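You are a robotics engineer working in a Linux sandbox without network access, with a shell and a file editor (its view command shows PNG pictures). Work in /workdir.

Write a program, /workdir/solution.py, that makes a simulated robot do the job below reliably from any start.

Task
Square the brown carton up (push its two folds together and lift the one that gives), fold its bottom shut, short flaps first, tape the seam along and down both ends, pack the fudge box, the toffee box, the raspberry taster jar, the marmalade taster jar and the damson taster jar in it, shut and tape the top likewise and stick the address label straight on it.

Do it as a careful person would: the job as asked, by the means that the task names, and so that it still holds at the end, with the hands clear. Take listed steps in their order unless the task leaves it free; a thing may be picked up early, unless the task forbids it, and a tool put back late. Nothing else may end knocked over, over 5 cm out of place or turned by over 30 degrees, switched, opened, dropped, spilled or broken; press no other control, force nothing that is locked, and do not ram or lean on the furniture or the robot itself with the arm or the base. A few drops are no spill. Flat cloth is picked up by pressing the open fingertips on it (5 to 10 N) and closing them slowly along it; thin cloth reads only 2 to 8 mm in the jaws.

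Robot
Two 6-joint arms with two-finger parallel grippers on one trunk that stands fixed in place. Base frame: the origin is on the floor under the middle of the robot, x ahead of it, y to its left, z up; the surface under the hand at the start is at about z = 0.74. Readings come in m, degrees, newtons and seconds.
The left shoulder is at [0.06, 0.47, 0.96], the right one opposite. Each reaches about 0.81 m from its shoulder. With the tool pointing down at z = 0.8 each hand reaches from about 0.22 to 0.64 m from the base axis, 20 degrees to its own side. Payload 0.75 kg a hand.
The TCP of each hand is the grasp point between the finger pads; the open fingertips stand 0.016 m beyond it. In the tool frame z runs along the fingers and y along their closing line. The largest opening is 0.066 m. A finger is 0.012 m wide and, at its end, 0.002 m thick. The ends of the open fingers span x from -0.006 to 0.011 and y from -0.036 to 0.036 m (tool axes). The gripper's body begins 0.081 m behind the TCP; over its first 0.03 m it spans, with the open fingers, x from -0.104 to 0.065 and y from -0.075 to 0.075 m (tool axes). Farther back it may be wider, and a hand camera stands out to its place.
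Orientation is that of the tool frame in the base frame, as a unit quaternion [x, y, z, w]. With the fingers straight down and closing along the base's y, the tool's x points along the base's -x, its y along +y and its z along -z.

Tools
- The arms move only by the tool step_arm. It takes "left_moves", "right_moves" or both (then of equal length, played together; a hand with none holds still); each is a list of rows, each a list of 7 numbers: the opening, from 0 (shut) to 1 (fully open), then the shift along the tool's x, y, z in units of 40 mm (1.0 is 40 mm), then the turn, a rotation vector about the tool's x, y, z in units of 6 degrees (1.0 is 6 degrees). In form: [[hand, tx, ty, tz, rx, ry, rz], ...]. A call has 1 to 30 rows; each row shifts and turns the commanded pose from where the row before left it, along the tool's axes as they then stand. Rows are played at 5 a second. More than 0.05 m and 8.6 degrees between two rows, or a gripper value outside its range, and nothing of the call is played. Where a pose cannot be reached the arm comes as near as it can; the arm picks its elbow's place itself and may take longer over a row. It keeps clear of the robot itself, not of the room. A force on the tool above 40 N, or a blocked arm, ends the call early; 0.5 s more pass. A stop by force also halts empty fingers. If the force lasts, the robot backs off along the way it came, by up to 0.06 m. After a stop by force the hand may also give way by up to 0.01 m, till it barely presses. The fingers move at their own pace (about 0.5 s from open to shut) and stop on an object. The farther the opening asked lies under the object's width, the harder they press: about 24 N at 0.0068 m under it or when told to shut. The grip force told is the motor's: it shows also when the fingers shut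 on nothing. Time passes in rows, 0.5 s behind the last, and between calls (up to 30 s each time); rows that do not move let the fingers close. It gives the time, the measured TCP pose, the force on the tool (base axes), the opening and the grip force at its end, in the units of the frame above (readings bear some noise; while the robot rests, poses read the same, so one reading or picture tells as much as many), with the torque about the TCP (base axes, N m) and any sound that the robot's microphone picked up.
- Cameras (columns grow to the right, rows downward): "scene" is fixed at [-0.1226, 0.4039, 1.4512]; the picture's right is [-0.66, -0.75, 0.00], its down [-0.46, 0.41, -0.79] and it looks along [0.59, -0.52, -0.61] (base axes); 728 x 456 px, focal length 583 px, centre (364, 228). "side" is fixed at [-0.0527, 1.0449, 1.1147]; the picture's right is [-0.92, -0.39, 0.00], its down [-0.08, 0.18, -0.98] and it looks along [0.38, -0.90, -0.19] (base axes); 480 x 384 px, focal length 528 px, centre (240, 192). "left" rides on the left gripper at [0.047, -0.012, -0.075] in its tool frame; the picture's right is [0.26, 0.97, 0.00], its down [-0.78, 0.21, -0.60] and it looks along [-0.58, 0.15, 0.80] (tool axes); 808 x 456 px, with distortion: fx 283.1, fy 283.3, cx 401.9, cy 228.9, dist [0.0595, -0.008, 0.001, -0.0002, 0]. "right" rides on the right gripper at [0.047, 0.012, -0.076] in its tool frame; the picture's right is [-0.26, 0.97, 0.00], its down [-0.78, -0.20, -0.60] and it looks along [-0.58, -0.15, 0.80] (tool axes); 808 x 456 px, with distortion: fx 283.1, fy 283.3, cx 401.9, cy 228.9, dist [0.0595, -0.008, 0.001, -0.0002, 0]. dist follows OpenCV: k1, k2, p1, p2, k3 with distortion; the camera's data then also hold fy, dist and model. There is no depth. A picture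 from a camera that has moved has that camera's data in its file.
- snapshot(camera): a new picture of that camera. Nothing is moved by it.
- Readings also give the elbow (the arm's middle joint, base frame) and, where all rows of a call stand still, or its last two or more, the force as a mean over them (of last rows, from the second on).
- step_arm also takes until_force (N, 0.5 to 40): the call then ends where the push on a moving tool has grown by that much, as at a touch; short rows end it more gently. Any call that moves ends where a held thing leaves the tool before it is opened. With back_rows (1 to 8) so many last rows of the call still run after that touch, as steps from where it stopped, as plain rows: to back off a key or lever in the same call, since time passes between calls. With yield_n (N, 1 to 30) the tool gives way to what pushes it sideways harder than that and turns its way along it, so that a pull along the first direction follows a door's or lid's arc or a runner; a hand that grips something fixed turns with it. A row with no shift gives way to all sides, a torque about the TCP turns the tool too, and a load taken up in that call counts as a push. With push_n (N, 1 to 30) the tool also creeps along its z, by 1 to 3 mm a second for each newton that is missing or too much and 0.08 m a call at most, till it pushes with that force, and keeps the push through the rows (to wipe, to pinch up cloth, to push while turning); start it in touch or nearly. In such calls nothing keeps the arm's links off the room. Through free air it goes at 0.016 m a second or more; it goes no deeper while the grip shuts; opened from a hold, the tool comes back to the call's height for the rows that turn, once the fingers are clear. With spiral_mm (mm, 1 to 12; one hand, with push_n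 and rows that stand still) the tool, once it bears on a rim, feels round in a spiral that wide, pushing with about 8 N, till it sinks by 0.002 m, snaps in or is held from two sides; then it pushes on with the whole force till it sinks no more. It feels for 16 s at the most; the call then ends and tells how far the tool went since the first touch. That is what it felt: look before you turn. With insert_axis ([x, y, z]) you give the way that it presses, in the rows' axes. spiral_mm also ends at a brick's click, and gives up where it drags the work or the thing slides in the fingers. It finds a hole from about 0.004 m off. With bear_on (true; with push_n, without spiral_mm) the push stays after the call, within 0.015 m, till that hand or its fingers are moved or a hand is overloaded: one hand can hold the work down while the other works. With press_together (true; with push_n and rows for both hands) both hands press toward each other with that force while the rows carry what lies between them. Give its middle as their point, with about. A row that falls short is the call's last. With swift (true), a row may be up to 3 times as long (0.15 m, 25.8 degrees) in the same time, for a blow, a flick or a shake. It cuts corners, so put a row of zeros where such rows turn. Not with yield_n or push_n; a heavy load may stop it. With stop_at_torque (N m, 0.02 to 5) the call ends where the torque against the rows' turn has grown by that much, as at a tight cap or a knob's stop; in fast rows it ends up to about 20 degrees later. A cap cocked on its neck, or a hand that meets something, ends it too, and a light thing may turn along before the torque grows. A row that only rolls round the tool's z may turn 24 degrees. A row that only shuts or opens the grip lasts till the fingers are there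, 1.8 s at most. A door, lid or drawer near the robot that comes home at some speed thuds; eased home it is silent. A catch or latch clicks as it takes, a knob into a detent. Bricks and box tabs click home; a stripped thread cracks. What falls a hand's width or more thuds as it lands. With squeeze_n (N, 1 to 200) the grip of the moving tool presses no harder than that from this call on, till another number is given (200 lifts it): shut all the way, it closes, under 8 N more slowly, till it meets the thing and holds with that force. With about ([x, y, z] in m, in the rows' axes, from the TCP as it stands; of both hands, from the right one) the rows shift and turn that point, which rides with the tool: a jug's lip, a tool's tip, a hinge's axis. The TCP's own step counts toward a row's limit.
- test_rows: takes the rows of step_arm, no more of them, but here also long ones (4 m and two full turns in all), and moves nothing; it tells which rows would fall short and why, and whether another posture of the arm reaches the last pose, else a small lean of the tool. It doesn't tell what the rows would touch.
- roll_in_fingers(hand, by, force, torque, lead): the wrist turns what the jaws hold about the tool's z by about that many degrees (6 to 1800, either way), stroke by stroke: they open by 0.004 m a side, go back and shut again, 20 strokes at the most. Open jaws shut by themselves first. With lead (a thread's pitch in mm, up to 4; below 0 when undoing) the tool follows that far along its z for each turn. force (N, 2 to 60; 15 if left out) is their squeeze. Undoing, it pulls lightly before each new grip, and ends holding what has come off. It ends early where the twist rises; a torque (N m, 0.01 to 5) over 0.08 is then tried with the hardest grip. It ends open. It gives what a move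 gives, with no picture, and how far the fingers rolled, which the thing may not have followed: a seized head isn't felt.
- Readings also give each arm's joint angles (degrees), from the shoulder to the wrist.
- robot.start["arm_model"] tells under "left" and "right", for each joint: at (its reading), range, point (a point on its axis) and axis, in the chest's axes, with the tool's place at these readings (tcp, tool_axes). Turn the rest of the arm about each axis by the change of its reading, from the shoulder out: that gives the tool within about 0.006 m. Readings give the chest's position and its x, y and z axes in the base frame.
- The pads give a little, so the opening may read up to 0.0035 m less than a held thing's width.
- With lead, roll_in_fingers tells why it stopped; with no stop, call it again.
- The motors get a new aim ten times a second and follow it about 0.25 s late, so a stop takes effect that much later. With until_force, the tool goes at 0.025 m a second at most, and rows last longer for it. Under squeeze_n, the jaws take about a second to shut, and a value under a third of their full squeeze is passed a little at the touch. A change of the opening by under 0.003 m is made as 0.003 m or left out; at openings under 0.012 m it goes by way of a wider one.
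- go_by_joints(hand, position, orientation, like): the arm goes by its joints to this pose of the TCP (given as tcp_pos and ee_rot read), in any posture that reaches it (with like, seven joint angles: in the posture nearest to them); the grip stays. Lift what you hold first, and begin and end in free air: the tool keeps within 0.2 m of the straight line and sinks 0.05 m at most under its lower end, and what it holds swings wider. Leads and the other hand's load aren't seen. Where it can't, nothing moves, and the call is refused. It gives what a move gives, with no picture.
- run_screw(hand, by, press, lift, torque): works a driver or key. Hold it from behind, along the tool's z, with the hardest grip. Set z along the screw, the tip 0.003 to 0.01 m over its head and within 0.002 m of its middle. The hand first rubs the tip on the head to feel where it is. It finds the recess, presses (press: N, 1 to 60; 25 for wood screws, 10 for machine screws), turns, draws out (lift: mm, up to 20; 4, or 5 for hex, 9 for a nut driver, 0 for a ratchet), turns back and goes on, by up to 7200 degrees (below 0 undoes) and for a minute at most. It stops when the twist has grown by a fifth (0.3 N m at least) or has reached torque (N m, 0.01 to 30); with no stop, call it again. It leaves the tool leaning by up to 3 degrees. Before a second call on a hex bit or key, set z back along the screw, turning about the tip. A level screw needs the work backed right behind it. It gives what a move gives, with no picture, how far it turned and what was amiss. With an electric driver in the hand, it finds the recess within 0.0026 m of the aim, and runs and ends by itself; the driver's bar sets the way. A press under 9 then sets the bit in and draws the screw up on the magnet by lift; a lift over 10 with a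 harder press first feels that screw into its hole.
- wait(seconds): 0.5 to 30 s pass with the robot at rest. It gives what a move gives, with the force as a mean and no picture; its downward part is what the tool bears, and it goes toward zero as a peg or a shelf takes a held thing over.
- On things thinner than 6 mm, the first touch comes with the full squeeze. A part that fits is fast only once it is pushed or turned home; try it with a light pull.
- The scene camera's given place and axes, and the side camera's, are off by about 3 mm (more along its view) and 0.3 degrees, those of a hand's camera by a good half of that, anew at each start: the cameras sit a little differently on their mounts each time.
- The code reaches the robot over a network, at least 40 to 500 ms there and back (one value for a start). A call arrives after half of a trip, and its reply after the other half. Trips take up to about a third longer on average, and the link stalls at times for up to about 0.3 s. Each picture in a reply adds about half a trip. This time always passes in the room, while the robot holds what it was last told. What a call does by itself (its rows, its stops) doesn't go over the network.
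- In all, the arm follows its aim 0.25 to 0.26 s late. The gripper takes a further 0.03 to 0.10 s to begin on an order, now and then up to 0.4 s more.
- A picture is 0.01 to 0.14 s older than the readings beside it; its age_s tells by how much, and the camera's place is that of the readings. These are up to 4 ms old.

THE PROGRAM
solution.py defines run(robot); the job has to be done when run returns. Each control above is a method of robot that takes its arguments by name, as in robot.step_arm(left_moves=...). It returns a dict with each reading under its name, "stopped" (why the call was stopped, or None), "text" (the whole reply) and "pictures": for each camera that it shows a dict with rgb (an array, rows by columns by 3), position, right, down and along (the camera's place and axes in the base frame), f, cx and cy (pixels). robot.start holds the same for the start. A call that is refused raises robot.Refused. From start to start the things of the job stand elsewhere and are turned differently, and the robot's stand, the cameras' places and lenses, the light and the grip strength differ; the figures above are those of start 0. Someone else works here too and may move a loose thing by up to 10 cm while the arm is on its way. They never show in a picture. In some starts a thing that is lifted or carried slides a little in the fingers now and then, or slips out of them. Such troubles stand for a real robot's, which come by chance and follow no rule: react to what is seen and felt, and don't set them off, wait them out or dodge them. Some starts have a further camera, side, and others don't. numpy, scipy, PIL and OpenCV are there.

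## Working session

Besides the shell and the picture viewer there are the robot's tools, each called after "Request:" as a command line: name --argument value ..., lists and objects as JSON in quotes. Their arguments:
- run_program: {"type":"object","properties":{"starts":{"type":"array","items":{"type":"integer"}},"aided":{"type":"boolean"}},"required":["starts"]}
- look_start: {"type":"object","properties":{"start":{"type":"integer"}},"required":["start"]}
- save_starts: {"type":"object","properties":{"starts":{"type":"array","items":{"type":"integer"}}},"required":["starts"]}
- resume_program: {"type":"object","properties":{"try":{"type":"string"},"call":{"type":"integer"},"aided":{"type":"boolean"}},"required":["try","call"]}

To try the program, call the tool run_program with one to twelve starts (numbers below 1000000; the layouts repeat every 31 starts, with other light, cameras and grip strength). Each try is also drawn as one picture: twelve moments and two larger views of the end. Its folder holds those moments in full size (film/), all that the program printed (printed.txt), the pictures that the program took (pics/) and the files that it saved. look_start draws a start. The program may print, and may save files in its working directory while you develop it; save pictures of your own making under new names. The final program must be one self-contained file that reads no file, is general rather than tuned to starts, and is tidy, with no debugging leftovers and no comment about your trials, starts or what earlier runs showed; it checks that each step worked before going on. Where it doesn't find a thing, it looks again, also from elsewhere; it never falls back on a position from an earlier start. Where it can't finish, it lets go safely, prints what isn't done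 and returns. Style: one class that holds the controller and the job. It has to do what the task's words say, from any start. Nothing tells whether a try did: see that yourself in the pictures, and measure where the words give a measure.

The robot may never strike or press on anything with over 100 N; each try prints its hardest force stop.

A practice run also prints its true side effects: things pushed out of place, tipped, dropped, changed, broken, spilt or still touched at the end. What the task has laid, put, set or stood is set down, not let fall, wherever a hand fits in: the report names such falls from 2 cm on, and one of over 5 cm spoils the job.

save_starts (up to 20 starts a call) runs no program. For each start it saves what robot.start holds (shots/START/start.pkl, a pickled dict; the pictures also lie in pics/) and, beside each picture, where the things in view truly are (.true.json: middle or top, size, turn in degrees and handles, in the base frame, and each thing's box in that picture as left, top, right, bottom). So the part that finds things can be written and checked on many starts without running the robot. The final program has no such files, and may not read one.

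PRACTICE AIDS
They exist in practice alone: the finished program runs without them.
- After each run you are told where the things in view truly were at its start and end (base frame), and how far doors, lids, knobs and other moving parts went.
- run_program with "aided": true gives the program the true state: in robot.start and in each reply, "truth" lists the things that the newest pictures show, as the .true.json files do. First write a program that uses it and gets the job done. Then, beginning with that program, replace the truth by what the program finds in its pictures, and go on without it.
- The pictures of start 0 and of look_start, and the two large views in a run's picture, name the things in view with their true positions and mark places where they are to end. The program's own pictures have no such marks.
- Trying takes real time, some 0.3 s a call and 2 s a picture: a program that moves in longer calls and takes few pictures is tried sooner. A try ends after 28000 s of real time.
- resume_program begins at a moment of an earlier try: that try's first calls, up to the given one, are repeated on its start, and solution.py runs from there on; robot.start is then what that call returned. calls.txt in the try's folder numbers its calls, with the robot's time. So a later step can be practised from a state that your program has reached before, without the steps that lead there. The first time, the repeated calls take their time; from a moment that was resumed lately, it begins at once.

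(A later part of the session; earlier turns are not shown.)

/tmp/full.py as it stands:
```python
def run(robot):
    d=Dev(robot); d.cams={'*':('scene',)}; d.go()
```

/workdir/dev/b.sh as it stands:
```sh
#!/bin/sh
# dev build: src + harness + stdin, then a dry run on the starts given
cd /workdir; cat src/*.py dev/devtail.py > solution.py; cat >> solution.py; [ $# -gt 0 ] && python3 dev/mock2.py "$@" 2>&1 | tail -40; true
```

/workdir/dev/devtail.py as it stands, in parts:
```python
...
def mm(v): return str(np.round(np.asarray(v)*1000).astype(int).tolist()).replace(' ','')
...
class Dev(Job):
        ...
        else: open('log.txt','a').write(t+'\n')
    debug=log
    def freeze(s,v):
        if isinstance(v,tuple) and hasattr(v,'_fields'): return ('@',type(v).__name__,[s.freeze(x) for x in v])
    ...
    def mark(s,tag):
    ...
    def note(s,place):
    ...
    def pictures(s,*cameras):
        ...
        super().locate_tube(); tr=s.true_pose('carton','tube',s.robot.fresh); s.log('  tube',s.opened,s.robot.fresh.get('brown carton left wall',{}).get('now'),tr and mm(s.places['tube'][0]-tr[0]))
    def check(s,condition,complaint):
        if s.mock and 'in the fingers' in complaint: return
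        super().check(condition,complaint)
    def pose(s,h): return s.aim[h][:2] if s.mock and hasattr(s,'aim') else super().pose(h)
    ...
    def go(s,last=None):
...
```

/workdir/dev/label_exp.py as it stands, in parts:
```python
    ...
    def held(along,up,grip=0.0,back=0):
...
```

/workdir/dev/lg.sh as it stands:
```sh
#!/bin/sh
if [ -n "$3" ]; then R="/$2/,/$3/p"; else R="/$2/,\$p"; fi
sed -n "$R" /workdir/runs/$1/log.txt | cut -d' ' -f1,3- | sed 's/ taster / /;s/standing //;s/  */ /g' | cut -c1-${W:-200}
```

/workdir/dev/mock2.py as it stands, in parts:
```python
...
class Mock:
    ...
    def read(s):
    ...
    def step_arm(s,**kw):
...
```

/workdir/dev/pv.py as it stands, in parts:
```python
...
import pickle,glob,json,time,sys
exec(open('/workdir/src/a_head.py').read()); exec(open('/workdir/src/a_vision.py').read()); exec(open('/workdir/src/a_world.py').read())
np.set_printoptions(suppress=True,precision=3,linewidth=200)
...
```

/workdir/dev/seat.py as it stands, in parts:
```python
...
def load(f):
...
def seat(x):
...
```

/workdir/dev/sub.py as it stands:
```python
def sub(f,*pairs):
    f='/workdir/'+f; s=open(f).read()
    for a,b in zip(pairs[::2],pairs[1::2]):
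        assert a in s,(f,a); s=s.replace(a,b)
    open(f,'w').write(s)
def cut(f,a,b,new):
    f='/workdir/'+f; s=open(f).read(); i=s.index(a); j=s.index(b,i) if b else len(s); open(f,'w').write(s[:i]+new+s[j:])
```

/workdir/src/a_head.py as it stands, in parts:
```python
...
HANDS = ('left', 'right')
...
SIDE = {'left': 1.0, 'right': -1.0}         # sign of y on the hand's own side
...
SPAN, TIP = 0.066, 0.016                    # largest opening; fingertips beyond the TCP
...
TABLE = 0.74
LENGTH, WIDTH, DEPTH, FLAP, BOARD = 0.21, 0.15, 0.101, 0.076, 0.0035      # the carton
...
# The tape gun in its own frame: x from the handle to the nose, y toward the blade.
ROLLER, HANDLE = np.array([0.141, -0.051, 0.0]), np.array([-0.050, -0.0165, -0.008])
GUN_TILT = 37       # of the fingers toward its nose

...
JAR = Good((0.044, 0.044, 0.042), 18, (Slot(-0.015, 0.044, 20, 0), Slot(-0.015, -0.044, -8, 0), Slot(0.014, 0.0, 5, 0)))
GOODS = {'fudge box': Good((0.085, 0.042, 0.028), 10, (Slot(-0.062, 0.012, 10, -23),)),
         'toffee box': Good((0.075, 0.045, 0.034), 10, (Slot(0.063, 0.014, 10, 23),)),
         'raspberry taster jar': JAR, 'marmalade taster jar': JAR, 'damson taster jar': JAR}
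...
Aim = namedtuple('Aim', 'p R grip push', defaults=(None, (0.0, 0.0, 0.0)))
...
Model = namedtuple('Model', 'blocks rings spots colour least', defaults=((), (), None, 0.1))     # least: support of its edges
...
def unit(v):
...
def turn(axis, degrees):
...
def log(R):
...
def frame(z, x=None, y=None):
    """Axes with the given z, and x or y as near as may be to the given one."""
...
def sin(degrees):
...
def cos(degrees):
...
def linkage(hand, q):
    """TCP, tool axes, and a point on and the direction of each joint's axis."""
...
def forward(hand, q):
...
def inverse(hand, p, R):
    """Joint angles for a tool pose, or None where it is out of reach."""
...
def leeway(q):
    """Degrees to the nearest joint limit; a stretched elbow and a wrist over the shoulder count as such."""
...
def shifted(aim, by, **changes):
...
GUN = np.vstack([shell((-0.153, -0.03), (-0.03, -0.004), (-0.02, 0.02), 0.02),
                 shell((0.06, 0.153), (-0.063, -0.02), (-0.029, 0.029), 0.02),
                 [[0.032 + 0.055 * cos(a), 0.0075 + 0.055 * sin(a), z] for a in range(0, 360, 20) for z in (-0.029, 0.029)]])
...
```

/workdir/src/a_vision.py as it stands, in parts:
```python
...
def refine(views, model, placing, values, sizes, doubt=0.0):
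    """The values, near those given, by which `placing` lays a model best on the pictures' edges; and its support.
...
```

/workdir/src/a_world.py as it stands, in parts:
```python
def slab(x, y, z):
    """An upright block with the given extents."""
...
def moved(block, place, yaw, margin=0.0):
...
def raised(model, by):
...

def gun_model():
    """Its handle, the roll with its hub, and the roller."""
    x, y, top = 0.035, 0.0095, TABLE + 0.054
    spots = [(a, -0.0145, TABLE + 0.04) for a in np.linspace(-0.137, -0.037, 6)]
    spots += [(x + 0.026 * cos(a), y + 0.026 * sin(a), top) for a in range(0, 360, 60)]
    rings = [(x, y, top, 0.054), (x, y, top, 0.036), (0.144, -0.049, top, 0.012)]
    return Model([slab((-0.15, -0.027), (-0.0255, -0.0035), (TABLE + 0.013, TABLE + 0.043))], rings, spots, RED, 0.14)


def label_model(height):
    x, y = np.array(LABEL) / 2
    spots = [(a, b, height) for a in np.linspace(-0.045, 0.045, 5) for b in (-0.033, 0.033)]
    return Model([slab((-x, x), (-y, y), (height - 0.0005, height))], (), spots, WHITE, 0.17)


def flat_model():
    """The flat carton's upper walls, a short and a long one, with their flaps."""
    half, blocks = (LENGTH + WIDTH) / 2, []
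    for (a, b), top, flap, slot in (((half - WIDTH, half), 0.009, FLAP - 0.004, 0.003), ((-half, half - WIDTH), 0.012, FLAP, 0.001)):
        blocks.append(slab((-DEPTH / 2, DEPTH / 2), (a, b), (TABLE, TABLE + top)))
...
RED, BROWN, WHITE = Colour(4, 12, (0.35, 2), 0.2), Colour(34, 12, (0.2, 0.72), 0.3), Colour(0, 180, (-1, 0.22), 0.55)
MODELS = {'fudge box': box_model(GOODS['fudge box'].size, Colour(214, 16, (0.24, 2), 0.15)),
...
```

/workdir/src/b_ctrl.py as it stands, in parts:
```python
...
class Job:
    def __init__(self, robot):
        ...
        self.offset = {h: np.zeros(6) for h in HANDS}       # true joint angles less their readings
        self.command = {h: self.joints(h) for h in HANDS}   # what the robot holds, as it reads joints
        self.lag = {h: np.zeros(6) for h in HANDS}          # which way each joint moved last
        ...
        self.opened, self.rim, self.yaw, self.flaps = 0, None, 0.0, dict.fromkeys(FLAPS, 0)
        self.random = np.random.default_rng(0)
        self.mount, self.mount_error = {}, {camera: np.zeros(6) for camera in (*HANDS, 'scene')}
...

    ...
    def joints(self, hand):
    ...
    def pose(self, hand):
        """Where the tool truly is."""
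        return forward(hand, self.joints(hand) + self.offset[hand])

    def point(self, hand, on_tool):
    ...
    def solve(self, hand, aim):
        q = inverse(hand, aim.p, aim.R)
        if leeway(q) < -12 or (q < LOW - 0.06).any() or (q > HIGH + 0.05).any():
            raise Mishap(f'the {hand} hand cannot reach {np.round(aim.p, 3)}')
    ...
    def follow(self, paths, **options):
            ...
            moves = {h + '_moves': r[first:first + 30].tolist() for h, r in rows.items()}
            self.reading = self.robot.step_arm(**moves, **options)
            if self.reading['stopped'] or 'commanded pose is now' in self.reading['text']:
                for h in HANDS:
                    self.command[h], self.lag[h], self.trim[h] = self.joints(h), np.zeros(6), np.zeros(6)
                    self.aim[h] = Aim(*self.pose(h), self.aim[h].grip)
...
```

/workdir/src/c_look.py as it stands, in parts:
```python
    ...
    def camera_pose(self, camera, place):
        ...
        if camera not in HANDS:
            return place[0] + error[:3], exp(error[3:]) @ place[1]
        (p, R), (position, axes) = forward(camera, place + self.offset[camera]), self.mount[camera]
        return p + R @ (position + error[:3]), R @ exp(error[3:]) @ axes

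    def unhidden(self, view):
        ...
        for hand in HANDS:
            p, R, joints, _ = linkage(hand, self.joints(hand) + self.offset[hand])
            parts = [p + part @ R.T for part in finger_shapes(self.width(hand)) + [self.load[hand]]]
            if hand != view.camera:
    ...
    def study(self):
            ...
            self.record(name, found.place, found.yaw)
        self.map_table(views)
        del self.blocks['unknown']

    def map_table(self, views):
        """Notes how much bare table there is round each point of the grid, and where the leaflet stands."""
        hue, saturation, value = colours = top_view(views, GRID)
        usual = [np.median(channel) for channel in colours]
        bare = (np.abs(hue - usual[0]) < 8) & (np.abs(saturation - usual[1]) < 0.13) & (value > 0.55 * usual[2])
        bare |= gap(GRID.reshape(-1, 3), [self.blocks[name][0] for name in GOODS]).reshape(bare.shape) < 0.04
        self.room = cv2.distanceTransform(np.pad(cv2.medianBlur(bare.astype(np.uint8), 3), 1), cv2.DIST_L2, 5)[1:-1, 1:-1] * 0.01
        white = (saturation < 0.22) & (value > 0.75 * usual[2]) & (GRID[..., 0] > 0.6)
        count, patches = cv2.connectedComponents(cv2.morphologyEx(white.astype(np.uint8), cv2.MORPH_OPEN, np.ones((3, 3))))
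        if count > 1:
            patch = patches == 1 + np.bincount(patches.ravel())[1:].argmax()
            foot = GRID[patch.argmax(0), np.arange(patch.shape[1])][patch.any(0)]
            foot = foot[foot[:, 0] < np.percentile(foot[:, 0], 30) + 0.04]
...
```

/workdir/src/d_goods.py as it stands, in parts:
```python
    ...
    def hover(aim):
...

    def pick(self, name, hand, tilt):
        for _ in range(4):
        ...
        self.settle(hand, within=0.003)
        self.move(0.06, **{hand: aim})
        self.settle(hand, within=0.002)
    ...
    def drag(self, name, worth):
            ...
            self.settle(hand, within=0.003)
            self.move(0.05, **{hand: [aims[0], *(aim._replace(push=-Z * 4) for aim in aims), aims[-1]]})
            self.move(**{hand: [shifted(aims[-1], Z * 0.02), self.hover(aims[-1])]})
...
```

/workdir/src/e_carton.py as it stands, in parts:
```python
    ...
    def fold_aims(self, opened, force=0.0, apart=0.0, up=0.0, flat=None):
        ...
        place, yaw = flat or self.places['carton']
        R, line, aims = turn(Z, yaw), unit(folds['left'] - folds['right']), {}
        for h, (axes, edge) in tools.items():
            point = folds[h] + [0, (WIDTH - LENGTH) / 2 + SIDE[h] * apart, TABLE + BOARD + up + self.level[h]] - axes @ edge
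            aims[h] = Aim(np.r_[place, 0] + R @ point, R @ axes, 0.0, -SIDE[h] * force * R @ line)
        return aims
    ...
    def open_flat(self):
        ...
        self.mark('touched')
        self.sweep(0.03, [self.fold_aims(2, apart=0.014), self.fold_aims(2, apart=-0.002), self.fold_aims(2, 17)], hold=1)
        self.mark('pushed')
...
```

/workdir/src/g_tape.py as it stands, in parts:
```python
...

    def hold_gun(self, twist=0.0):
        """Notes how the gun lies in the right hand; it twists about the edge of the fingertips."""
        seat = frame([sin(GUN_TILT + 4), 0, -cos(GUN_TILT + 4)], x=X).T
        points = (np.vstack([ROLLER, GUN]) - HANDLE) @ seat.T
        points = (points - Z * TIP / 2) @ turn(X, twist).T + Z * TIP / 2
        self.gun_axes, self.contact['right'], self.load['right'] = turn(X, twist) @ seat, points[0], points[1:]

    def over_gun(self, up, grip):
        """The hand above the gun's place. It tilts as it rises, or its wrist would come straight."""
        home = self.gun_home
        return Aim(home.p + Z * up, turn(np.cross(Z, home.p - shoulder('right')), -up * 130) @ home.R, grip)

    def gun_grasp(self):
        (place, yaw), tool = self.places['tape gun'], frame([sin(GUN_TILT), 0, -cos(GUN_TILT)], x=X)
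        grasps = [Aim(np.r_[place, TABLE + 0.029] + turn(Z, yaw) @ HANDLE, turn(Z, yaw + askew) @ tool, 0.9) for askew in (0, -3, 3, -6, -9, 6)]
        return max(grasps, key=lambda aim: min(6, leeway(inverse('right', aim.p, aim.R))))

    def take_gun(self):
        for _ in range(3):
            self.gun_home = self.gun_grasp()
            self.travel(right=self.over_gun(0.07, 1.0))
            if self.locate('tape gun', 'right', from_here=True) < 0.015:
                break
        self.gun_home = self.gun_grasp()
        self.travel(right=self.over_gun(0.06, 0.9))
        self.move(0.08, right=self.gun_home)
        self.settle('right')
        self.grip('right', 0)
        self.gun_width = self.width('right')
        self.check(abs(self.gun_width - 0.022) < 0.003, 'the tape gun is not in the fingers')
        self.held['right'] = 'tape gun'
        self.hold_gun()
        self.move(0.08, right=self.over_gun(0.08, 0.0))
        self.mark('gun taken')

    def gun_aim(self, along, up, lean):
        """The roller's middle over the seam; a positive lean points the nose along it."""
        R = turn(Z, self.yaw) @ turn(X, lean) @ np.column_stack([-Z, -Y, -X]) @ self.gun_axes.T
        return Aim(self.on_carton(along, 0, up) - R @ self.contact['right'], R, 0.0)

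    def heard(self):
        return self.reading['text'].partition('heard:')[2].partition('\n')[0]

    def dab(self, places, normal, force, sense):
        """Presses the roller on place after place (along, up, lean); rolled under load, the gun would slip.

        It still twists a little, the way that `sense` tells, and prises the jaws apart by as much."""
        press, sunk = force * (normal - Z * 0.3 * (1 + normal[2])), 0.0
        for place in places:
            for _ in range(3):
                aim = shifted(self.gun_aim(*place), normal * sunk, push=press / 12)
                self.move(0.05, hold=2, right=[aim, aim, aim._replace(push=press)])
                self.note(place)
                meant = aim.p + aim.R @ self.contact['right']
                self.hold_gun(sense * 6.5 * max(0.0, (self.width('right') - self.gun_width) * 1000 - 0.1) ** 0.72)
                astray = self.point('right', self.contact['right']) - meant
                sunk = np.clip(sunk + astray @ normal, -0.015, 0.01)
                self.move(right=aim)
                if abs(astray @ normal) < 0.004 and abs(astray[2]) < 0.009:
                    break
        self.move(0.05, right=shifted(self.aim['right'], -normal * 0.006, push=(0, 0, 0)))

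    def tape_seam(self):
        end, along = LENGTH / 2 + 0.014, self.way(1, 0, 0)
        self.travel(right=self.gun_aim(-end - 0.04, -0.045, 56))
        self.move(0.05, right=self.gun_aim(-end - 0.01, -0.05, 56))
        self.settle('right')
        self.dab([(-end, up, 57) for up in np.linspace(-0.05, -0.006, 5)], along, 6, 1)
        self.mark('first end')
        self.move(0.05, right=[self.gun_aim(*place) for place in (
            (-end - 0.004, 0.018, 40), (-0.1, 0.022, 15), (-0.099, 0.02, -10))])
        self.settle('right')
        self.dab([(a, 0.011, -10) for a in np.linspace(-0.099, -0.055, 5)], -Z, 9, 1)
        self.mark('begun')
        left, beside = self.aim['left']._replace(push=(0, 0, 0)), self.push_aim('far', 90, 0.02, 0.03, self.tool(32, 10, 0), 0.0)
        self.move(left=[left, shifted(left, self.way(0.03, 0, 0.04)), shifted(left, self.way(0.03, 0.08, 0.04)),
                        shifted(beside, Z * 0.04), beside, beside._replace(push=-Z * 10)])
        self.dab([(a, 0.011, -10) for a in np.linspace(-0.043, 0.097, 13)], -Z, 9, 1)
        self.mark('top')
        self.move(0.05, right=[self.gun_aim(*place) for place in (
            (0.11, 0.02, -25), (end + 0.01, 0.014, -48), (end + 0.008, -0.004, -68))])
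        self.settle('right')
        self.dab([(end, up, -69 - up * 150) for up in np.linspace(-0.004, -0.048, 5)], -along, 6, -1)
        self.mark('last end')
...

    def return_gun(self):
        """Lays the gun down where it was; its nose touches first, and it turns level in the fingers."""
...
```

```bash
cd /workdir; export OMP_NUM_THREADS=1 OPENBLAS_NUM_THREADS=1; python3 - <<'EOF'
exec(open('dev/sub.py').read())
sub('src/a_head.py','''ROLLER, HANDLE = np.array([0.141, -0.051, 0.0]), np.array([-0.050, -0.0165, -0.008])
GUN_TILT = 37       # of the fingers toward its nose''','''ROLLER, HANDLE = np.array([0.141, -0.051, 0.0]), np.array([-0.056, -0.0165, -0.009])
GUN_MIDDLE = TABLE + 0.029      # the height of that frame while the gun lies on its side
GUN_TILT, GUN_DROOP = 37, 12    # of the fingers toward its nose; of the lifted gun, until its handle meets the hand''')
cut('src/a_world.py','def gun_model():','def label_model','''def gun_model():
    """Its handle, the roll with its hub, and the roller."""
    x, y, top = 0.0323, 0.0088, TABLE + 0.0537
    spots = [(a, -0.0165, TABLE + 0.0425) for a in np.linspace(-0.14, -0.04, 6)]
    spots += [(x + 0.026 * cos(a), y + 0.026 * sin(a), top) for a in range(0, 360, 60)]
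    rings = [(x, y, top, 0.0536), (x, y, top, 0.0362), (0.1366, -0.0522, top + 0.001, 0.0105)]
    return Model([slab((-0.156, -0.0275), (-0.0268, -0.0062), (TABLE + 0.036, TABLE + 0.0425))], rings, spots, RED, 0.14)


def gun_in_hand(seat):
    """The gun's axes and origin in the tool frame.

    Its seat is how far it has twisted about the edge of the fingertips and drooped further, in degrees, and slid, in mm."""
    twist, tilt = turn(X, seat[0]), GUN_TILT + GUN_DROOP + seat[1]
    R = frame([sin(tilt), 0, -cos(tilt)], x=X).T
    return twist @ R, Z * TIP / 2 - twist @ (R @ (HANDLE + seat[2:] / 1000) + Z * TIP / 2)


''')
cut('src/g_tape.py','    def hold_gun','    def over_gun','''    def hold_gun(self, twist=0.0):
        self.gun_axes, origin = gun_in_hand(np.r_[twist, self.seat[1:]])
        self.contact['right'], self.load['right'] = origin + self.gun_axes @ ROLLER, origin + GUN @ self.gun_axes.T

    def see_gun(self):
        """Measures how the gun lies in the fingers, by the hand's own camera."""
        self.check_gun()
        (view,), (p, R) = self.pictures('right'), self.pose('right')
        view = view._replace(position=R.T @ (view.position - p), axes=R.T @ view.axes, clear=np.ones_like(view.clear))
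        model, doubt = raised(MODELS['tape gun'], -GUN_MIDDLE), np.array([5, 0, 1, 100, 5]) * 1e-4
        fits = [refine([view], model, gun_in_hand, np.array([0, droop, slide, 0, 0.0]), (16, 8, 3), doubt)
                for droop in (-8, 0) for slide in (-8, 0, 8)]
        self.seat, edges = max(fits, key=lambda pair: pair[1])
        self.debug('seat', self.seat.round(1), round(edges, 2))
        self.hold_gun()
        self.check(edges > 0.15 and abs(self.seat[1] + 4) < 10 and abs(self.seat[2]) < 16, 'the tape gun has slipped in the fingers')

    def check_gun(self):
        self.check(0.019 < self.width('right') < 0.029, 'the tape gun is not in the fingers')

''')
sub('src/g_tape.py','np.r_[place, TABLE + 0.029]','np.r_[place, GUN_MIDDLE]')
cut('src/g_tape.py','    def take_gun','    def gun_aim','''    def take_gun(self):
        for _ in range(4):
            for up in (0.07, 0.035):
                self.gun_home = self.gun_grasp()
                self.travel(right=self.over_gun(up, 1.0))
                if self.locate('tape gun', 'right', from_here=True) > 0.012:
                    break
            else:
                break
        self.gun_home = self.gun_grasp()
        self.move(0.08, right=[self.over_gun(0.03, 0.9), self.gun_home])
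        self.settle('right')
        self.grip('right', 0)
        self.check_gun()
        self.held['right'], self.gun_width, self.seat = 'tape gun', self.width('right'), np.zeros(5)
        self.hold_gun()
        self.move(0.08, right=self.over_gun(0.08, 0.0))
        self.see_gun()
        self.mark('gun taken')

''')
cut('src/g_tape.py','    def heard(self)','    def return_gun','''    def dab(self, places, normal, force, sense):
        """Presses the roller on place after place (along, up, lean); rolled under load, the gun would slip.

        It still twists a little, the way that `sense` tells, and prises the jaws apart by as much."""
        press, across, sunk, aside = force * (normal - Z * 0.3 * (1 + normal[2])), self.way(0, 1, 0), 0.0, 0.0
        for place in places:
            for _ in range(3):
                aim = shifted(self.gun_aim(*place), normal * sunk + across * aside, push=press / 12)
                self.move(0.05, hold=2, right=[aim, aim, aim._replace(push=press)])
                self.note(place)
                self.check_gun()
                meant = aim.p + aim.R @ self.contact['right'] - across * aside
                self.hold_gun(sense * 6.5 * max(0.0, (self.width('right') - self.gun_width) * 1000 - 0.1) ** 0.72)
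                astray = self.point('right', self.contact['right']) - meant
                sunk, aside = np.clip(sunk + astray @ normal, -0.015, 0.01), np.clip(aside - astray @ across / 2, -0.012, 0.012)
                self.move(right=aim)
                if abs(astray @ normal) < 0.004 and abs(astray[2]) < 0.009:
                    break
        self.move(0.05, right=shifted(self.aim['right'], -normal * 0.006, push=(0, 0, 0)))

    def tape_stretch(self, way, places, normal, force, sense, rips):
        """Comes by the way given and dabs, until the tape has been heard to come off the roll often enough."""
        self.move(0.05, right=[self.gun_aim(*place) for place in way])
        for harder in (0, 1, 2):
            self.see_gun()
            self.move(0.05, right=self.gun_aim(*way[-1]))
            self.settle('right')
            self.rips = 0
            self.dab(places, normal, force + harder, sense)
            self.debug('rips', self.rips, 'of', rips)
            if self.rips >= rips:
                return True
        return False

    def tape_seam(self):
        """Up the first end, along the top and down the last end; the left hand holds the flaps until the tape does."""
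        end, along = LENGTH / 2 + 0.014, self.way(1, 0, 0)
        self.travel(right=self.gun_aim(-end - 0.03, -0.04, 54))
        first = self.tape_stretch([(-end - 0.012, -0.05, 56)], [(-end, up, 57) for up in np.linspace(-0.05, -0.006, 5)], along, 6, 1, 3)
        self.mark('first end')
        self.check(self.tape_stretch([(-end - 0.004, 0.018, 40), (-0.1, 0.024, 15), (-0.099, 0.022, -10)],
                                     [(a, 0.012, -10) for a in np.linspace(-0.099, -0.055, 5)], -Z, 9, 1, 3), 'the tape does not stick')
        self.mark('begun')
        left, beside = self.aim['left']._replace(push=(0, 0, 0)), self.push_aim('far', 90, 0.02, 0.03, self.tool(32, 10, 0), 0.0)
        self.move(left=[left, shifted(left, self.way(0.03, 0, 0.04)), shifted(left, self.way(0.03, 0.08, 0.04)),
                        shifted(beside, Z * 0.04), beside, beside._replace(push=-Z * 10)])
        top = self.tape_stretch([(-0.049, 0.022, -10)], [(a, 0.012, -10) for a in np.linspace(-0.049, 0.097, 14)], -Z, 9, 1, 9)
        self.mark('top')
        last = self.tape_stretch([(0.11, 0.022, -25), (end + 0.01, 0.014, -48), (end + 0.009, -0.004, -68)],
                                 [(end, up, -69 - up * 150) for up in np.linspace(-0.004, -0.048, 5)], -along, 6, -1, 3)
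        self.mark('last end')
        self.debug('tape', first, top, last)
        self.move(0.08, right=[self.gun_aim(*place) for place in ((end + 0.02, -0.02, -50), (end + 0.035, 0.04, -15), (0.1, 0.08, 0))])
        self.hold_gun()
        left = self.aim['left']._replace(push=(0, 0, 0))
        self.move(left=[left, shifted(left, self.way(0, 0.02, 0.06))])

''')
sub('src/b_ctrl.py','''            self.reading = self.robot.step_arm(**moves, **options)
''','''            self.reading = self.robot.step_arm(**moves, **options)
            self.rips += self.reading['text'].partition('heard:')[2].partition('\\n')[0].count('rip')
''','''        self.command = {h''','''        self.rise = np.zeros(3)                             # where the arms truly stand, less where they are said to
        self.command = {h''','''        return forward(hand, self.joints(hand) + self.offset[hand])
''','''        p, R = forward(hand, self.joints(hand) + self.offset[hand])
        return p + self.rise, R
''','''        q = inverse(hand, aim.p, aim.R)
        if leeway(q) < -12''','''        q = inverse(hand, aim.p - self.rise, aim.R)
        if leeway(q) < -12''','''        self.random = np''','''        self.gun_home, self.gun_axes, self.gun_width, self.seat, self.rips = None, None, 0.0, np.zeros(5), 0
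        self.random = np''')
sub('src/c_look.py','return place[0] + error[:3], exp','return place[0] + error[:3] + self.rise, exp','return p + R @ (position + error[:3]), R','return p + R @ (position + error[:3]) + self.rise, R',
'''            p, R, joints, _ = linkage(hand, self.joints(hand) + self.offset[hand])
''','''            (p, R), joints = self.pose(hand), linkage(hand, self.joints(hand) + self.offset[hand])[2]
''','''        self.map_table(views)
        del self.blocks['unknown']
''','''        self.map_table(views)
        self.find_level(views)
        del self.blocks['unknown']

    def find_level(self, views):
        """How high the things seem to stand tells how high the arms truly do."""
        heights = []
        for name in (*GOODS, 'label'):
            place, yaw = self.places[name]
            shift, _ = refine(views, MODELS[name], lambda x: (turn(Z, yaw), np.r_[place, 0] + x / 1000), np.zeros(3), (4, 1))
            heights.append(shift[2] / 1000)
        self.rise = self.rise - Z * np.clip(np.mean(sorted(heights)[1:-1]), -0.007, 0.007)
        self.aim = {h: Aim(*self.pose(h), 1.0) for h in HANDS}
        self.debug('rise', np.round(heights, 4) * 1000)
''')
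sub('src/e_carton.py','''        R, line, aims = turn(Z, yaw), unit(folds['left'] - folds['right']), {}
''','''        R, line, aims = turn(Z, yaw), unit(folds['left'] - folds['right']), {}
        down = {'left': np.interp(opened, [50, 84], [0.25, 0]), 'right': np.interp(opened, [2, 12], [0.25, 0])}
''','-SIDE[h] * force * R @ line)','-force * (SIDE[h] * R @ line + down[h] * Z))',
'''self.sweep(0.03, [self.fold_aims(2, apart=0.014), self.fold_aims(2, apart=-0.002), self.fold_aims(2, 17)], hold=1)''',
'''self.sweep(0.03, [self.fold_aims(2, apart=0.014), self.fold_aims(2, apart=-0.002), self.fold_aims(2, 17)], hold=1)''')
sub('src/d_goods.py','aim._replace(push=-Z * 4) for aim in aims','aim._replace(push=-Z * 6) for aim in aims')
cut('src/d_goods.py','    def pick(self','        self.move(0.06, **{hand: aim})','''    def close_in(self, name, hand, tilt):
        """Looks at a thing from above, then from just over it; gives the aim for taking it, unless it has been moved."""
        grasp = self.grasp(hand, name, *self.places[name], [tilt])
        self.check(grasp.ease > 0, f'the {name} cannot be taken where it is')
        aim = grasp.aim
        for near in (False, True):
            self.travel(**{hand: self.hover(aim)})
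            if near:
                self.move(0.1, **{hand: shifted(aim, Z * 0.03)})
                self.settle(hand, within=0.003)
            if self.locate(name, hand, from_here=True) > (0.008 if near else 0.015):
                return None
            place, yaw = self.places[name]
            askew = 0 if GOODS[name] is JAR else (yaw - grasp.heading + 90) % 180 - 90
            aim = self.upright_aim(self.grip_point(name, place), grasp.heading + askew, tilt, 1.0)
        return aim

    def pick(self, name, hand, tilt):
        aim = next(filter(None, (self.close_in(name, hand, tilt) for _ in range(4))), None)
        self.check(aim, f'the {name} does not stay where it is')
        self.move(0.06, **{hand: shifted(aim, Z * 0.022)})
''')
sub('dev/devtail.py','''    def check(s,condition,complaint):
        if s.mock and 'in the fingers' in complaint: return''','''    def see_gun(s):
        if not s.mock: super().see_gun()
    def dab(s,*a):
        super().dab(*a)
        if s.mock: s.rips=99
    def check(s,condition,complaint):
        if s.mock and 'in the fingers' in complaint: return''',"    debug=log\n","    def debug(s,*a):\n        if not(s.mock and a[0] in('rips','tape')): s.log(*a)\n")
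EOF
cat dev/pt1.py | head -20; grep -n "def find" -A14 src/c_look.py | head -5
```

```text
exec(open('/workdir/dev/pv.py').read())
def true(T,n):
    t=T.get({'tape gun':'red tape gun','label':'address label','carton':'brown carton'}.get(n,n))
    if t is None: return None
    c,y=np.array(t['centre'][:2]),t['yaw']
    if n in('label','carton'): y+=90
    if n=='carton': c=c-(turn(Z,y)@Y)[:2]*0.075
    return c,y
R={'tape gun':((0.46,-0.42,7),(0.12,0.16,20)),'label':((0.62,0.08,0),(0.12,0.25,45)),'carton':((0.41,-0.12,0),(0.14,0.2,30))}
if __name__=='__main__':
  for f in sys.argv[1:]:
    V,T=load(f); print('\n',f[5:16])
    for n,m in MODELS.items():
        t=time.time(); F=fit(V,m,(0.47,0,0),(0.25,0.55,TURNS[n]),0.022 if n=='carton' else 0.016); tr=true(T,n)
        print(f' {n[:3]}',((F.place-tr[0])*1000).round() if tr else F.place,round((F.yaw-tr[1]+90)%180-90,1) if tr and 'jar' not in n else '',np.round(F[2:],2),round(time.time()-t),end=';')
90:    def find_level(self, views):
91-        """How high the things seem to stand tells how high the arms truly do."""
92-        heights = []
93-        for name in (*GOODS, 'label'):
94-            place, yaw = self.places[name]
```

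```bash
cd /workdir; export OMP_NUM_THREADS=1 OPENBLAS_NUM_THREADS=1; python3 - <<'EOF'
exec(open('dev/sub.py').read())
sub('src/d_goods.py','''        self.move(0.06, **{hand: shifted(aim, Z * 0.022)})
''','''        if np.linalg.norm(self.behind(hand) + self.aim[hand].p - aim.p) > 0.06:
            self.travel(**{hand: self.hover(aim)})
        self.move(0.06, **{hand: shifted(aim, Z * 0.022)})
''')
sub('src/d_goods.py','np.linalg.norm(self.behind(hand) + self.aim[hand].p - aim.p) > 0.06','np.linalg.norm(self.aim[hand].p - aim.p) > 0.05')
sub('src/g_tape.py','''        self.move(0.08, right=[self.over_gun(0.03, 0.9), self.gun_home])
''','''        self.travel(right=self.over_gun(0.035, 0.9))
        self.move(0.08, right=self.gun_home)
''')
EOF
python3 dev/pt1.py runs/066_start0/survey.views runs/066_start24/survey.views 2>&1 | tr ';' '\n' | grep tap; sh dev/b.sh 0 24 < /tmp/full.py; cat > /tmp/r.py <<'EOF'
def run(robot):
    d=Dev(robot,ck='066_start0/5'); d.cams={'*':('scene',)}; d.go()
EOF
sh dev/b.sh 0 < /tmp/r.py
```

```text
 tap [ 1. -2.] 0.9 [0.35 0.97 5.66] 11
 tap [2. 4.] 0.5 [0.35 0.98 5.1 ] 12
0 done 13 924 s swing 0 1 0.75 carries 3
24 done 13 993 s dragged tof 4 [62,-21] [57,-20] dragged fud 1 [60,4] [55,0] dragged fud 3 [55,0] [51,24] swing 0 1 0.75 carries 4
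0 done 13 710 s swing 0 1 0.75 carries 0
```

Request:
resume_program --try "066_start0" --call 207 --aided true

```text
start 0: the program ran to its end; ended at 1134 s after 534 calls; force stops 1, the hardest at 40 N; side effects: jam carton back top is still touched; jam carton front top is still touched; parcel gun is still touched; picture: runs/068_start0/film.png
truly, at the start (base frame, m): brown carton middle [0.42, -0.065, 0.742], turned -90.0 degrees; fudge box middle [0.609, -0.219, 0.754], turned -16.0 degrees; brown carton inside top [0.375, -0.065, 0.818], turned -90.0 degrees; toffee box middle [0.613, -0.3, 0.757], turned 19.0 degrees; raspberry taster jar middle [0.332, 0.106, 0.761], turned 81.0 degrees; marmalade taster jar middle [0.483, 0.091, 0.761], turned -70.0 degrees; damson taster jar middle [0.345, 0.172, 0.761], turned -23.0 degrees; address label middle [0.63, 0.07, 0.815], turned -90.0 degrees; brown carton back bottom flap middle [0.331, -0.215, 0.751], turned to 0.0 degrees (shut 90.0, open 0.0); brown carton back wall middle [0.42, -0.215, 0.751], turned to 178.0 degrees (shut 90.0, open 0.0); brown carton left bottom flap middle [0.335, -0.035, 0.748], turned to 0.0 degrees (shut 90.0, open 0.0); brown carton back top flap middle [0.509, -0.215, 0.751], turned to 0.0 degrees (shut 90.0, open 0.0); brown carton front bottom flap middle [0.331, -0.065, 0.742], turned to 0.0 degrees (shut 90.0, open 0.0); brown carton left wall middle [0.42, -0.035, 0.748], turned to 2.0 degrees (shut 90.0, open 0.0); brown carton front top flap middle [0.509, -0.065, 0.742], turned to 0.0 degrees (shut 90.0, open 0.0); brown carton left top flap middle [0.505, -0.035, 0.748], turned to 0.0 degrees (shut 90.0, open 0.0)
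truly, at the end (base frame, m): brown carton middle [0.404, -0.024, 0.792], turned -37.0 degrees; fudge box middle [0.422, -0.12, 0.761], turned 54.0 degrees; brown carton inside top [0.358, -0.085, 0.748], turned -37.0 degrees; toffee box middle [0.313, -0.036, 0.764], turned 56.0 degrees; raspberry taster jar middle [0.343, -0.131, 0.766], turned -165.0 degrees; marmalade taster jar middle [0.398, -0.05, 0.766], turned 11.0 degrees; damson taster jar middle [0.343, -0.081, 0.766], turned 148.0 degrees; address label middle [0.63, 0.07, 0.815], turned -90.0 degrees; brown carton left top flap middle [0.306, -0.044, 0.839], turned to 89.7 degrees (shut 90.0, open 0.0); brown carton front top flap middle [0.381, -0.054, 0.844], turned to 89.0 degrees (shut 90.0, open 0.0); brown carton back top flap middle [0.339, -0.119, 0.843], turned to 89.5 degrees (shut 90.0, open 0.0); brown carton left wall middle [0.275, -0.022, 0.792], turned to 87.6 degrees (shut 90.0, open 0.0); red tape gun middle [0.574, -0.252, 0.851], turned 149.0 degrees; brown carton left bottom flap middle [0.306, -0.044, 0.745], turned to 89.7 degrees (shut 90.0, open 0.0); brown carton back wall middle [0.316, -0.15, 0.792], turned to 92.4 degrees (shut 90.0, open 0.0); brown carton right top flap middle [0.414, -0.129, 0.839], turned to 89.7 degrees (shut 90.0, open 0.0)
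truly, parts that move: brown carton back bottom flap turns from 90 (shut) to 0 (open) degrees: 0 at the start, -1.5 to 90.3 on the way, 90 at the end; brown carton back wall turns from 90 (shut) to 0 (open) degrees: 178 at the start, 45 to 178 on the way, 92.4 at the end; brown carton left bottom flap turns from 90 (shut) to 0 (open) degrees: 0 at the start, 0 to 137.1 on the way, 89.7 at the end; brown carton back top flap turns from 90 (shut) to 0 (open) degrees: 0 at the start, -92.4 to 90.4 on the way, 89.5 at the end; brown carton front bottom flap turns from 90 (shut) to 0 (open) degrees: 0 at the start, -1.5 to 90.4 on the way, 90 at the end; brown carton left wall turns from 90 (shut) to 0 (open) degrees: 2 at the start, 2 to 135 on the way, 87.6 at the end; brown carton front top flap turns from 90 (shut) to 0 (open) degrees: 0 at the start, -91.5 to 90.3 on the way, 89 at the end; brown carton left top flap turns from 90 (shut) to 0 (open) degrees: 0 at the start, 0 to 134.3 on the way, 89.7 at the end
stopped in row 4 (left hand): the held thing left the tool; the commanded pose is now the measured one; trying again
stopped in row 1 (left hand): the held thing left the tool; the commanded pose is now the measured one; trying again
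failed 10 first end Mishap('stopped in row 3 (right hand): the force on the tool passed its limit at 40 N (the readings are from after the stop); the commanded pose is now the measured one')
```

```bash
cd /workdir; W=170 sh dev/lg.sh 068_start0 "stage 5" | sed 's/ w=8[78]//g;s/bb=90 fb=90 lb=90//' | grep -v "^[0-9]* \(set\|picked\|packed\|CK\)"
```

```text
207 == stage 5 tape
211 find tape gun moved[2,2] q[0.36 0.99 1.06] err[-1,2] 0.1
215 find tape gun moved[0,0] q[0.38 0.99 0.73] err[-1,2] 0.1
224 seat [ 0.2 -9.1 -2.1 0.3 0.8] 0.34
225 gun taken l[314,-58,923] b[2,-1,-1] r[571,-477,863] b[5,-1,12] w21.8 | bb=90 fb=90 ft=6 lb=90 c[310,-158,866] y-40 t90 
229 seat [ 0.8 -1.6 1.4 0.8 -3.7] 0.32
244 rips 3 of 3
245 first end l[315,-58,923] b[2,-2,-1] r[460,-178,913] b[1,3,-2] w21.8 | bb=90 fb=90 ft=5 lb=90 c[310,-158,866] y-40 t90 RIP..RIP....RIP
248 seat [ 1.5 -1.2 1.3 0. -3.5] 0.36
263 rips 3 of 3
264 begun l[314,-58,923] b[2,-2,-1] r[404,-130,937] b[0,0,-3] w21.8 | bb=90 fb=90 ft=5 lb=90 c[310,-157,866] y-40 t90 RIP....RIP..RIP
269 seat [ 1. -1.4 2.1 -0. -3.8] 0.39
300 rips 9 of 9
301 top l[377,-30,919] b[-2,-3,3] r[287,-27,937] b[3,-2,-1] w21.8 | bb=90 bt=2 fb=90 lb=90 c[313,-154,866] y-40 t90 RIP....RIP..RIP....RIP..RIP....RIP..RIP....RIP..R
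304 seat [-0.4 -4.9 -2.6 -0.6 -2.3] 0.36
321 rips 3 of 3
322 last end l[377,-31,920] b[-3,-3,3] r[269,-15,871] b[1,-1,-4] w23.7 | bb=90 bt=2 fb=90 lb=90 c[313,-154,866] y-40 t90 RIP....RIP.....RIP
322 tape True True True
332 gun down l[392,-18,986] b[-4,-1,-3] r[582,-476,751] b[-3,-1,-5] w21.8 |  c[312,-155,866] y-40 t90 SNAP
337 find tape gun moved[7,1] q[0.36 0.99 1.58] err[1,2] 0.5
338 taped l[392,-17,987] b[-4,-1,-4] r[388,-477,832] b[-1,0,-3] w59.9 |  c[312,-155,866] y-40 t90 
338 == stage 6 turn_upright
343 find carton moved[3,-4] q[0.23 0. 0.89] err[2,-1] -0.6
349 square on l[362,153,877] b[1,-1,2] r[363,-154,878] b[0,2,1] |  rb=90 c[265,0,866] y-87 t90 
354 find carton moved[-21,0] q[0.16 0. 0.73] err[1,0] -0.4
362 clamped l[338,108,849] b[-1,2,-3] r[353,-109,848] b[-6,0,-2] |  rb=90 c[266,-2,867] y-86 t90 
364 aloft l[369,107,903] b[1,2,-1] r[374,-109,902] b[-4,1,0] | fb=90 lb=90 rb=90 c[292,0,921] y-88 t90 
366 rolled l[374,111,907] b[-4,-2,1] r[366,-105,907] b[4,-4,1] | bb=90 lb=90 rb=90 c[447,6,890] y-91 t90 
372 down l[373,109,816] b[-3,0,-2] r[368,-108,813] b[2,-1,1] |  rb=90 c[449,5,799] y-90 t91 
374 upright l[360,142,831] b[10,3,3] r[373,-148,832] b[-3,3,2] | ft=1 lb=90 rb=90 c[447,6,792] y-87 t90 
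374 == stage 7 open_wide
379 find carton moved[3,-2] q[0.18 0. 1.17] err[2,0] 0.8
379 flaps {'left': 0, 'right': 0, 'far': 0, 'near': 0} [373,-2,843] 3.9 {'lt': 0, 'rt': 0, 'bt': 1, 'ft': 1, 'rb': 90}
386 astride l[452,10,906] b[-2,0,-1] w40.0 r[296,-14,904] b[0,0,1] w40.0 | bb=90 ft=1 c[447,6,792] y-87 t90 
388 half l[508,16,891] b[1,7,-4] w40.3 r[240,-28,889] b[-3,1,-2] w40.7 | bb=90 bt=-42 fb=90 ft=-42 c[448,2,792] y-87 t90 
390 out l[523,20,847] b[3,4,3] w40.3 r[220,-30,846] b[0,2,4] w40.0 | bb=90 bt=-92 fb=90 ft=-92 c[448,2,792] y-87 t90 
393 flared l[502,22,942] b[-1,0,2] w40.0 r[247,-26,942] b[-2,0,2] w40.0 | bb=90 bt=-48 ft=-48 c[448,4,792] y-87 t90 
398 find carton moved[-2,-2] q[0.26 0. 1.25] err[0,1] -0.4
398 flaps {'left': 0, 'right': 0, 'far': -25, 'near': -50} [372,-4,843] 2.6 {'lt': 0, 'rt': 0, 'bt': -48, 'ft': -48, 'lb': 90}
398 == stage 8 pack
403 find carton moved[0,0] q[0.27 0. 1.26] err[0,1] -0.4
407 find toffee bo moved[0,1] q[0.45 0.95 0.86] err[-2,1] -0.7
412 find toffee bo moved[0,0] q[0.45 0.91 0.82] err[-2,1] -0.7
430 goods tof[12,65,-79]y6t0
435 find carton moved[0,0] q[0.27 0. 1.24] err[0,0] 0.0
439 find fudge box moved[0,0] q[0.29 0.87 1.1 ] err[-2,0] 0.0
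447 find fudge box moved[1,0] q[0.28 0.86 0.96] err[-1,0] -0.5
465 goods fud[11,-72,-82]y4t0 tof[13,65,-79]y6t0
470 find carton moved[0,0] q[0.26 0. 1.23] err[-1,0] 0.0
474 find marmalade moved[-4,3] q[0.38 0.91 1.65] err[-5,3] 0.0
480 find marmalade moved[3,-1] q[0.32 0.49 1. ] err[-2,2] 0.0
500 goods fud[12,-72,-82]y4t0 tof[13,65,-79]y6t0 mar[43,-14,-76]y-36t6
505 find carton moved[0,0] q[0.27 0. 1.24] err[0,1] -0.2
509 find raspberry moved[1,-3] q[0.46 0.99 1.12] err[1,3] 0.0
516 find raspberry moved[0,1] q[0.38 0.99 1. ] err[1,4] 0.0
521 ! stopped in row 4 (left hand): the held thing left the tool; the commanded pose is now the measured one
521 WARN recover packed stopped in row 4 (left hand): the held thing left the tool; the commanded pose is now the measured one
530 find raspberry moved[-18,-2] q[0.52 0.99 1. ] err[-1,2] 0.0
535 find carton moved[0,0] q[0.27 0. 1.23] err[0,1] -0.2
539 find raspberry moved[2,0] q[0.53 0.99 1.38] err[0,2] 0.0
544 find raspberry moved[0,0] q[0.39 0.99 1.04] err[0,3] 0.0
552 ! stopped in row 1 (left hand): the held thing left the tool; the commanded pose is now the measured one
552 WARN recover picked stopped in row 1 (left hand): the held thing left the tool; the commanded pose is now the measured one
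561 find raspberry moved[2,45] q[0.55 0.99 1. ] err[0,2] 0.0
566 find carton moved[0,0] q[0.26 0. 1.23] err[0,0] -0.2
570 find raspberry moved[2,2] q[0.44 0.99 1. ] err[2,3] 0.0
575 find raspberry moved[0,0] q[0.4 0.99 1. ] err[2,4] 0.0
596 goods fud[11,-72,-82]y4t0 tof[12,65,-79]y6t0 ras[-41,-14,-77]y145t5 mar[42,-14,-77]y-36t6
601 find carton moved[0,-1] q[0.25 0. 1.34] err[1,-1] -0.4
605 find damson ta moved[0,-4] q[0.41 0.99 1. ] err[1,3] 0.0
610 find damson ta moved[-1,0] q[0.36 0.66 1. ] err[0,4] 0.0
627 goods fud[17,-72,-82]y2t0 tof[20,65,-79]y5t0 ras[-35,-13,-76]y144t6 mar[60,-12,-77]y-40t5 dam[5,18,-72]y63t66
627 == stage 9 shut_top
632 find carton moved[7,0] q[0.24 0. 1.33] err[-1,-1] 0.4
632 flaps {'left': 0, 'right': 0, 'far': -50, 'near': -50} [379,-5,843] 1.5 {'rt': 0, 'lt': 0, 'bt': -48, 'ft': -48, 'rb': 90}
635 outside l[502,7,872] b[2,-1,5] w40.0 r[254,-17,875] b[0,0,3] w40.0 | bb=90 bt=-48 fb=90 ft=-49 c[456,1,792] y-89 t90 
637 in l[404,12,890] b[8,0,11] w40.3 r[346,-19,896] b[-1,-3,5] w40.3 | bt=33 fb=90 ft=28 c[444,12,792] y-80 t90 
639 unflared l[457,15,893] b[-1,-2,7] w40.0 r[302,-23,895] b[1,1,5] w40.0 | bb=90 bt=6 ft=4 c[444,12,792] y-80 t90 
644 gripped l[451,8,901] b[4,4,-1] w3.0 r[298,-20,900] b[5,-3,-1] w3.0 | fb=90 ft=-1 c[448,8,793] y-83 t90 
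651 shifted l[401,-28,946] b[2,1,4] w39.6 r[338,-174,946] b[-11,11,3] w40.0 | bt=-1 fb=90 c[404,-26,792] y-37 t90 
656 find carton moved[-4,4] q[0.21 0. 1.31] err[3,0] 0.5
662 at short flaps l[266,-18,883] b[1,1,0] r[459,-160,882] b[0,0,1] | bt=-1 lb=90 rb=90 c[404,-26,792] y-37 t90 
664 short l[310,-56,845] b[6,2,0] r[410,-126,844] b[0,2,0] | bt=-1 lb=90 lt=88 rb=90 rt=87 c[404,-26,792] y-37 t90 
666 short2 l[301,-49,812] b[8,0,1] r[418,-132,810] b[-2,4,3] | bb=90 lb=90 lt=134 rb=90 rt=133 c[404,-26,792] y-37 t90 
668 short3 l[308,-46,864] b[1,-3,2] r[417,-126,870] b[0,-2,-5] | bt=-1 lb=90 lt=72 rb=90 rt=70 c[404,-26,792] y-37 t90 
673 handed over l[252,-4,894] b[1,-4,2] r[360,-74,820] b[3,-3,5] | bb=90 bt=-1 fb=90 lt=102 rt=103 c[404,-26,792] y-37 t90 
682 pinched l[258,-110,893] b[0,-1,1] w2.6 r[360,-75,817] b[3,-2,7] |  lt=105 rt=105 c[404,-26,792] y-37 t90 
684 creased l[272,-87,886] b[1,-3,3] w2.6 r[360,-74,817] b[4,-2,7] | bb=90 bt=30 fb=90 lb=90 lt=105 rt=105 c[404,-25,792] y-37 t90 
687 taken over l[272,-86,887] b[2,-3,2] w2.6 r[347,-137,902] b[-4,-3,-3] | bt=29 lb=90 lt=81 rt=88 c[404,-24,792] y-37 t90 
691 near shut l[225,-51,904] b[0,-3,-1] w13.7 r[364,-117,844] b[1,8,4] | bb=90 bt=90 lt=90 rb=90 rt=90 c[404,-23,792] y-37 t90 
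694 at far l[351,-6,895] b[-1,-2,6] r[364,-118,844] b[1,8,4] | bb=90 bt=90 lt=90 rb=90 rt=90 c[404,-23,792] y-37 t90 
697 shut l[314,-52,849] b[1,-5,-1] r[371,-169,916] b[2,3,2] | bt=90 fb=90 ft=90 lb=90 lt=90 rt=90 c[404,-24,792] y-37 t90 
697 == stage 10 tape
701 find tape gun moved[0,0] q[0.37 0.99 1.18] err[1,2] 0.8
705 find tape gun moved[-2,0] q[0.36 0.99 0.82] err[-1,2] 0.8
714 seat [ 0.1 -8.7 -6. 0.5 0.5] 0.34
715 gun taken l[314,-52,848] b[2,-5,0] r[579,-476,862] b[6,1,12] w21.8 | bt=90 ft=90 lb=90 lt=90 rt=90 c[404,-24,792] y-37 t90 
719 seat [ 1. 1.5 -6. 1.2 -2.3] 0.27
736 rips 4 of 3
737 first end l[314,-52,848] b[1,-5,-1] r[458,-157,838] b[0,1,-1] w21.8 | bt=90 ft=90 lb=90 lt=90 rt=90 c[404,-24,792] y-37 t90 RIP....SNAP,RIP..RIP....RIP
738 ! stopped in row 3 (right hand): the force on the tool passed its limit at 40 N (the readings are from after the stop); the commanded pose is now the measured one
738 WARN failed 10 first end stopped in row 3 (right hand): the force on the tool passed its limit at 40 N (the readings are from after the stop); the commanded pose is n
```

```bash
cd /workdir
cat > dev/pic.py <<'EOF'
"""pic.py RUN call[:cam] ... -> file names of the last picture taken at or before each call"""
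import sys,glob,os
run=sys.argv[1]; L=[l.split() for l in open(f'/workdir/runs/{run}/calls.txt') if l[0].isdigit()]
files=sorted(glob.glob(f'/workdir/runs/{run}/pics/*.png'),key=lambda f:int(os.path.basename(f).split('_')[0]))
snaps=[int(l[0]) for l in L if l[-1]=='snapshot'][-len(files):]; files=files[-len(snaps):]
for a in sys.argv[2:]:
    c,_,cam=a.partition(':'); print([f for s,f in zip(snaps,files) if s<=int(c) and f.endswith((cam or 'scene')+'.png')][-1])
EOF
python3 dev/pic.py 068_start0 596 627 637 737 741 741:right; python3 dev/mont.py pics/a.png 3 620 $(python3 dev/pic.py 068_start0 596 627 637 737 741 741:right)
```

```text
/workdir/runs/068_start0/pics/636_scene.png
/workdir/runs/068_start0/pics/667_scene.png
/workdir/runs/068_start0/pics/677_scene.png
/workdir/runs/068_start0/pics/777_scene.png
/workdir/runs/068_start0/pics/779_scene.png
/workdir/runs/068_start0/pics/781_right.png
```

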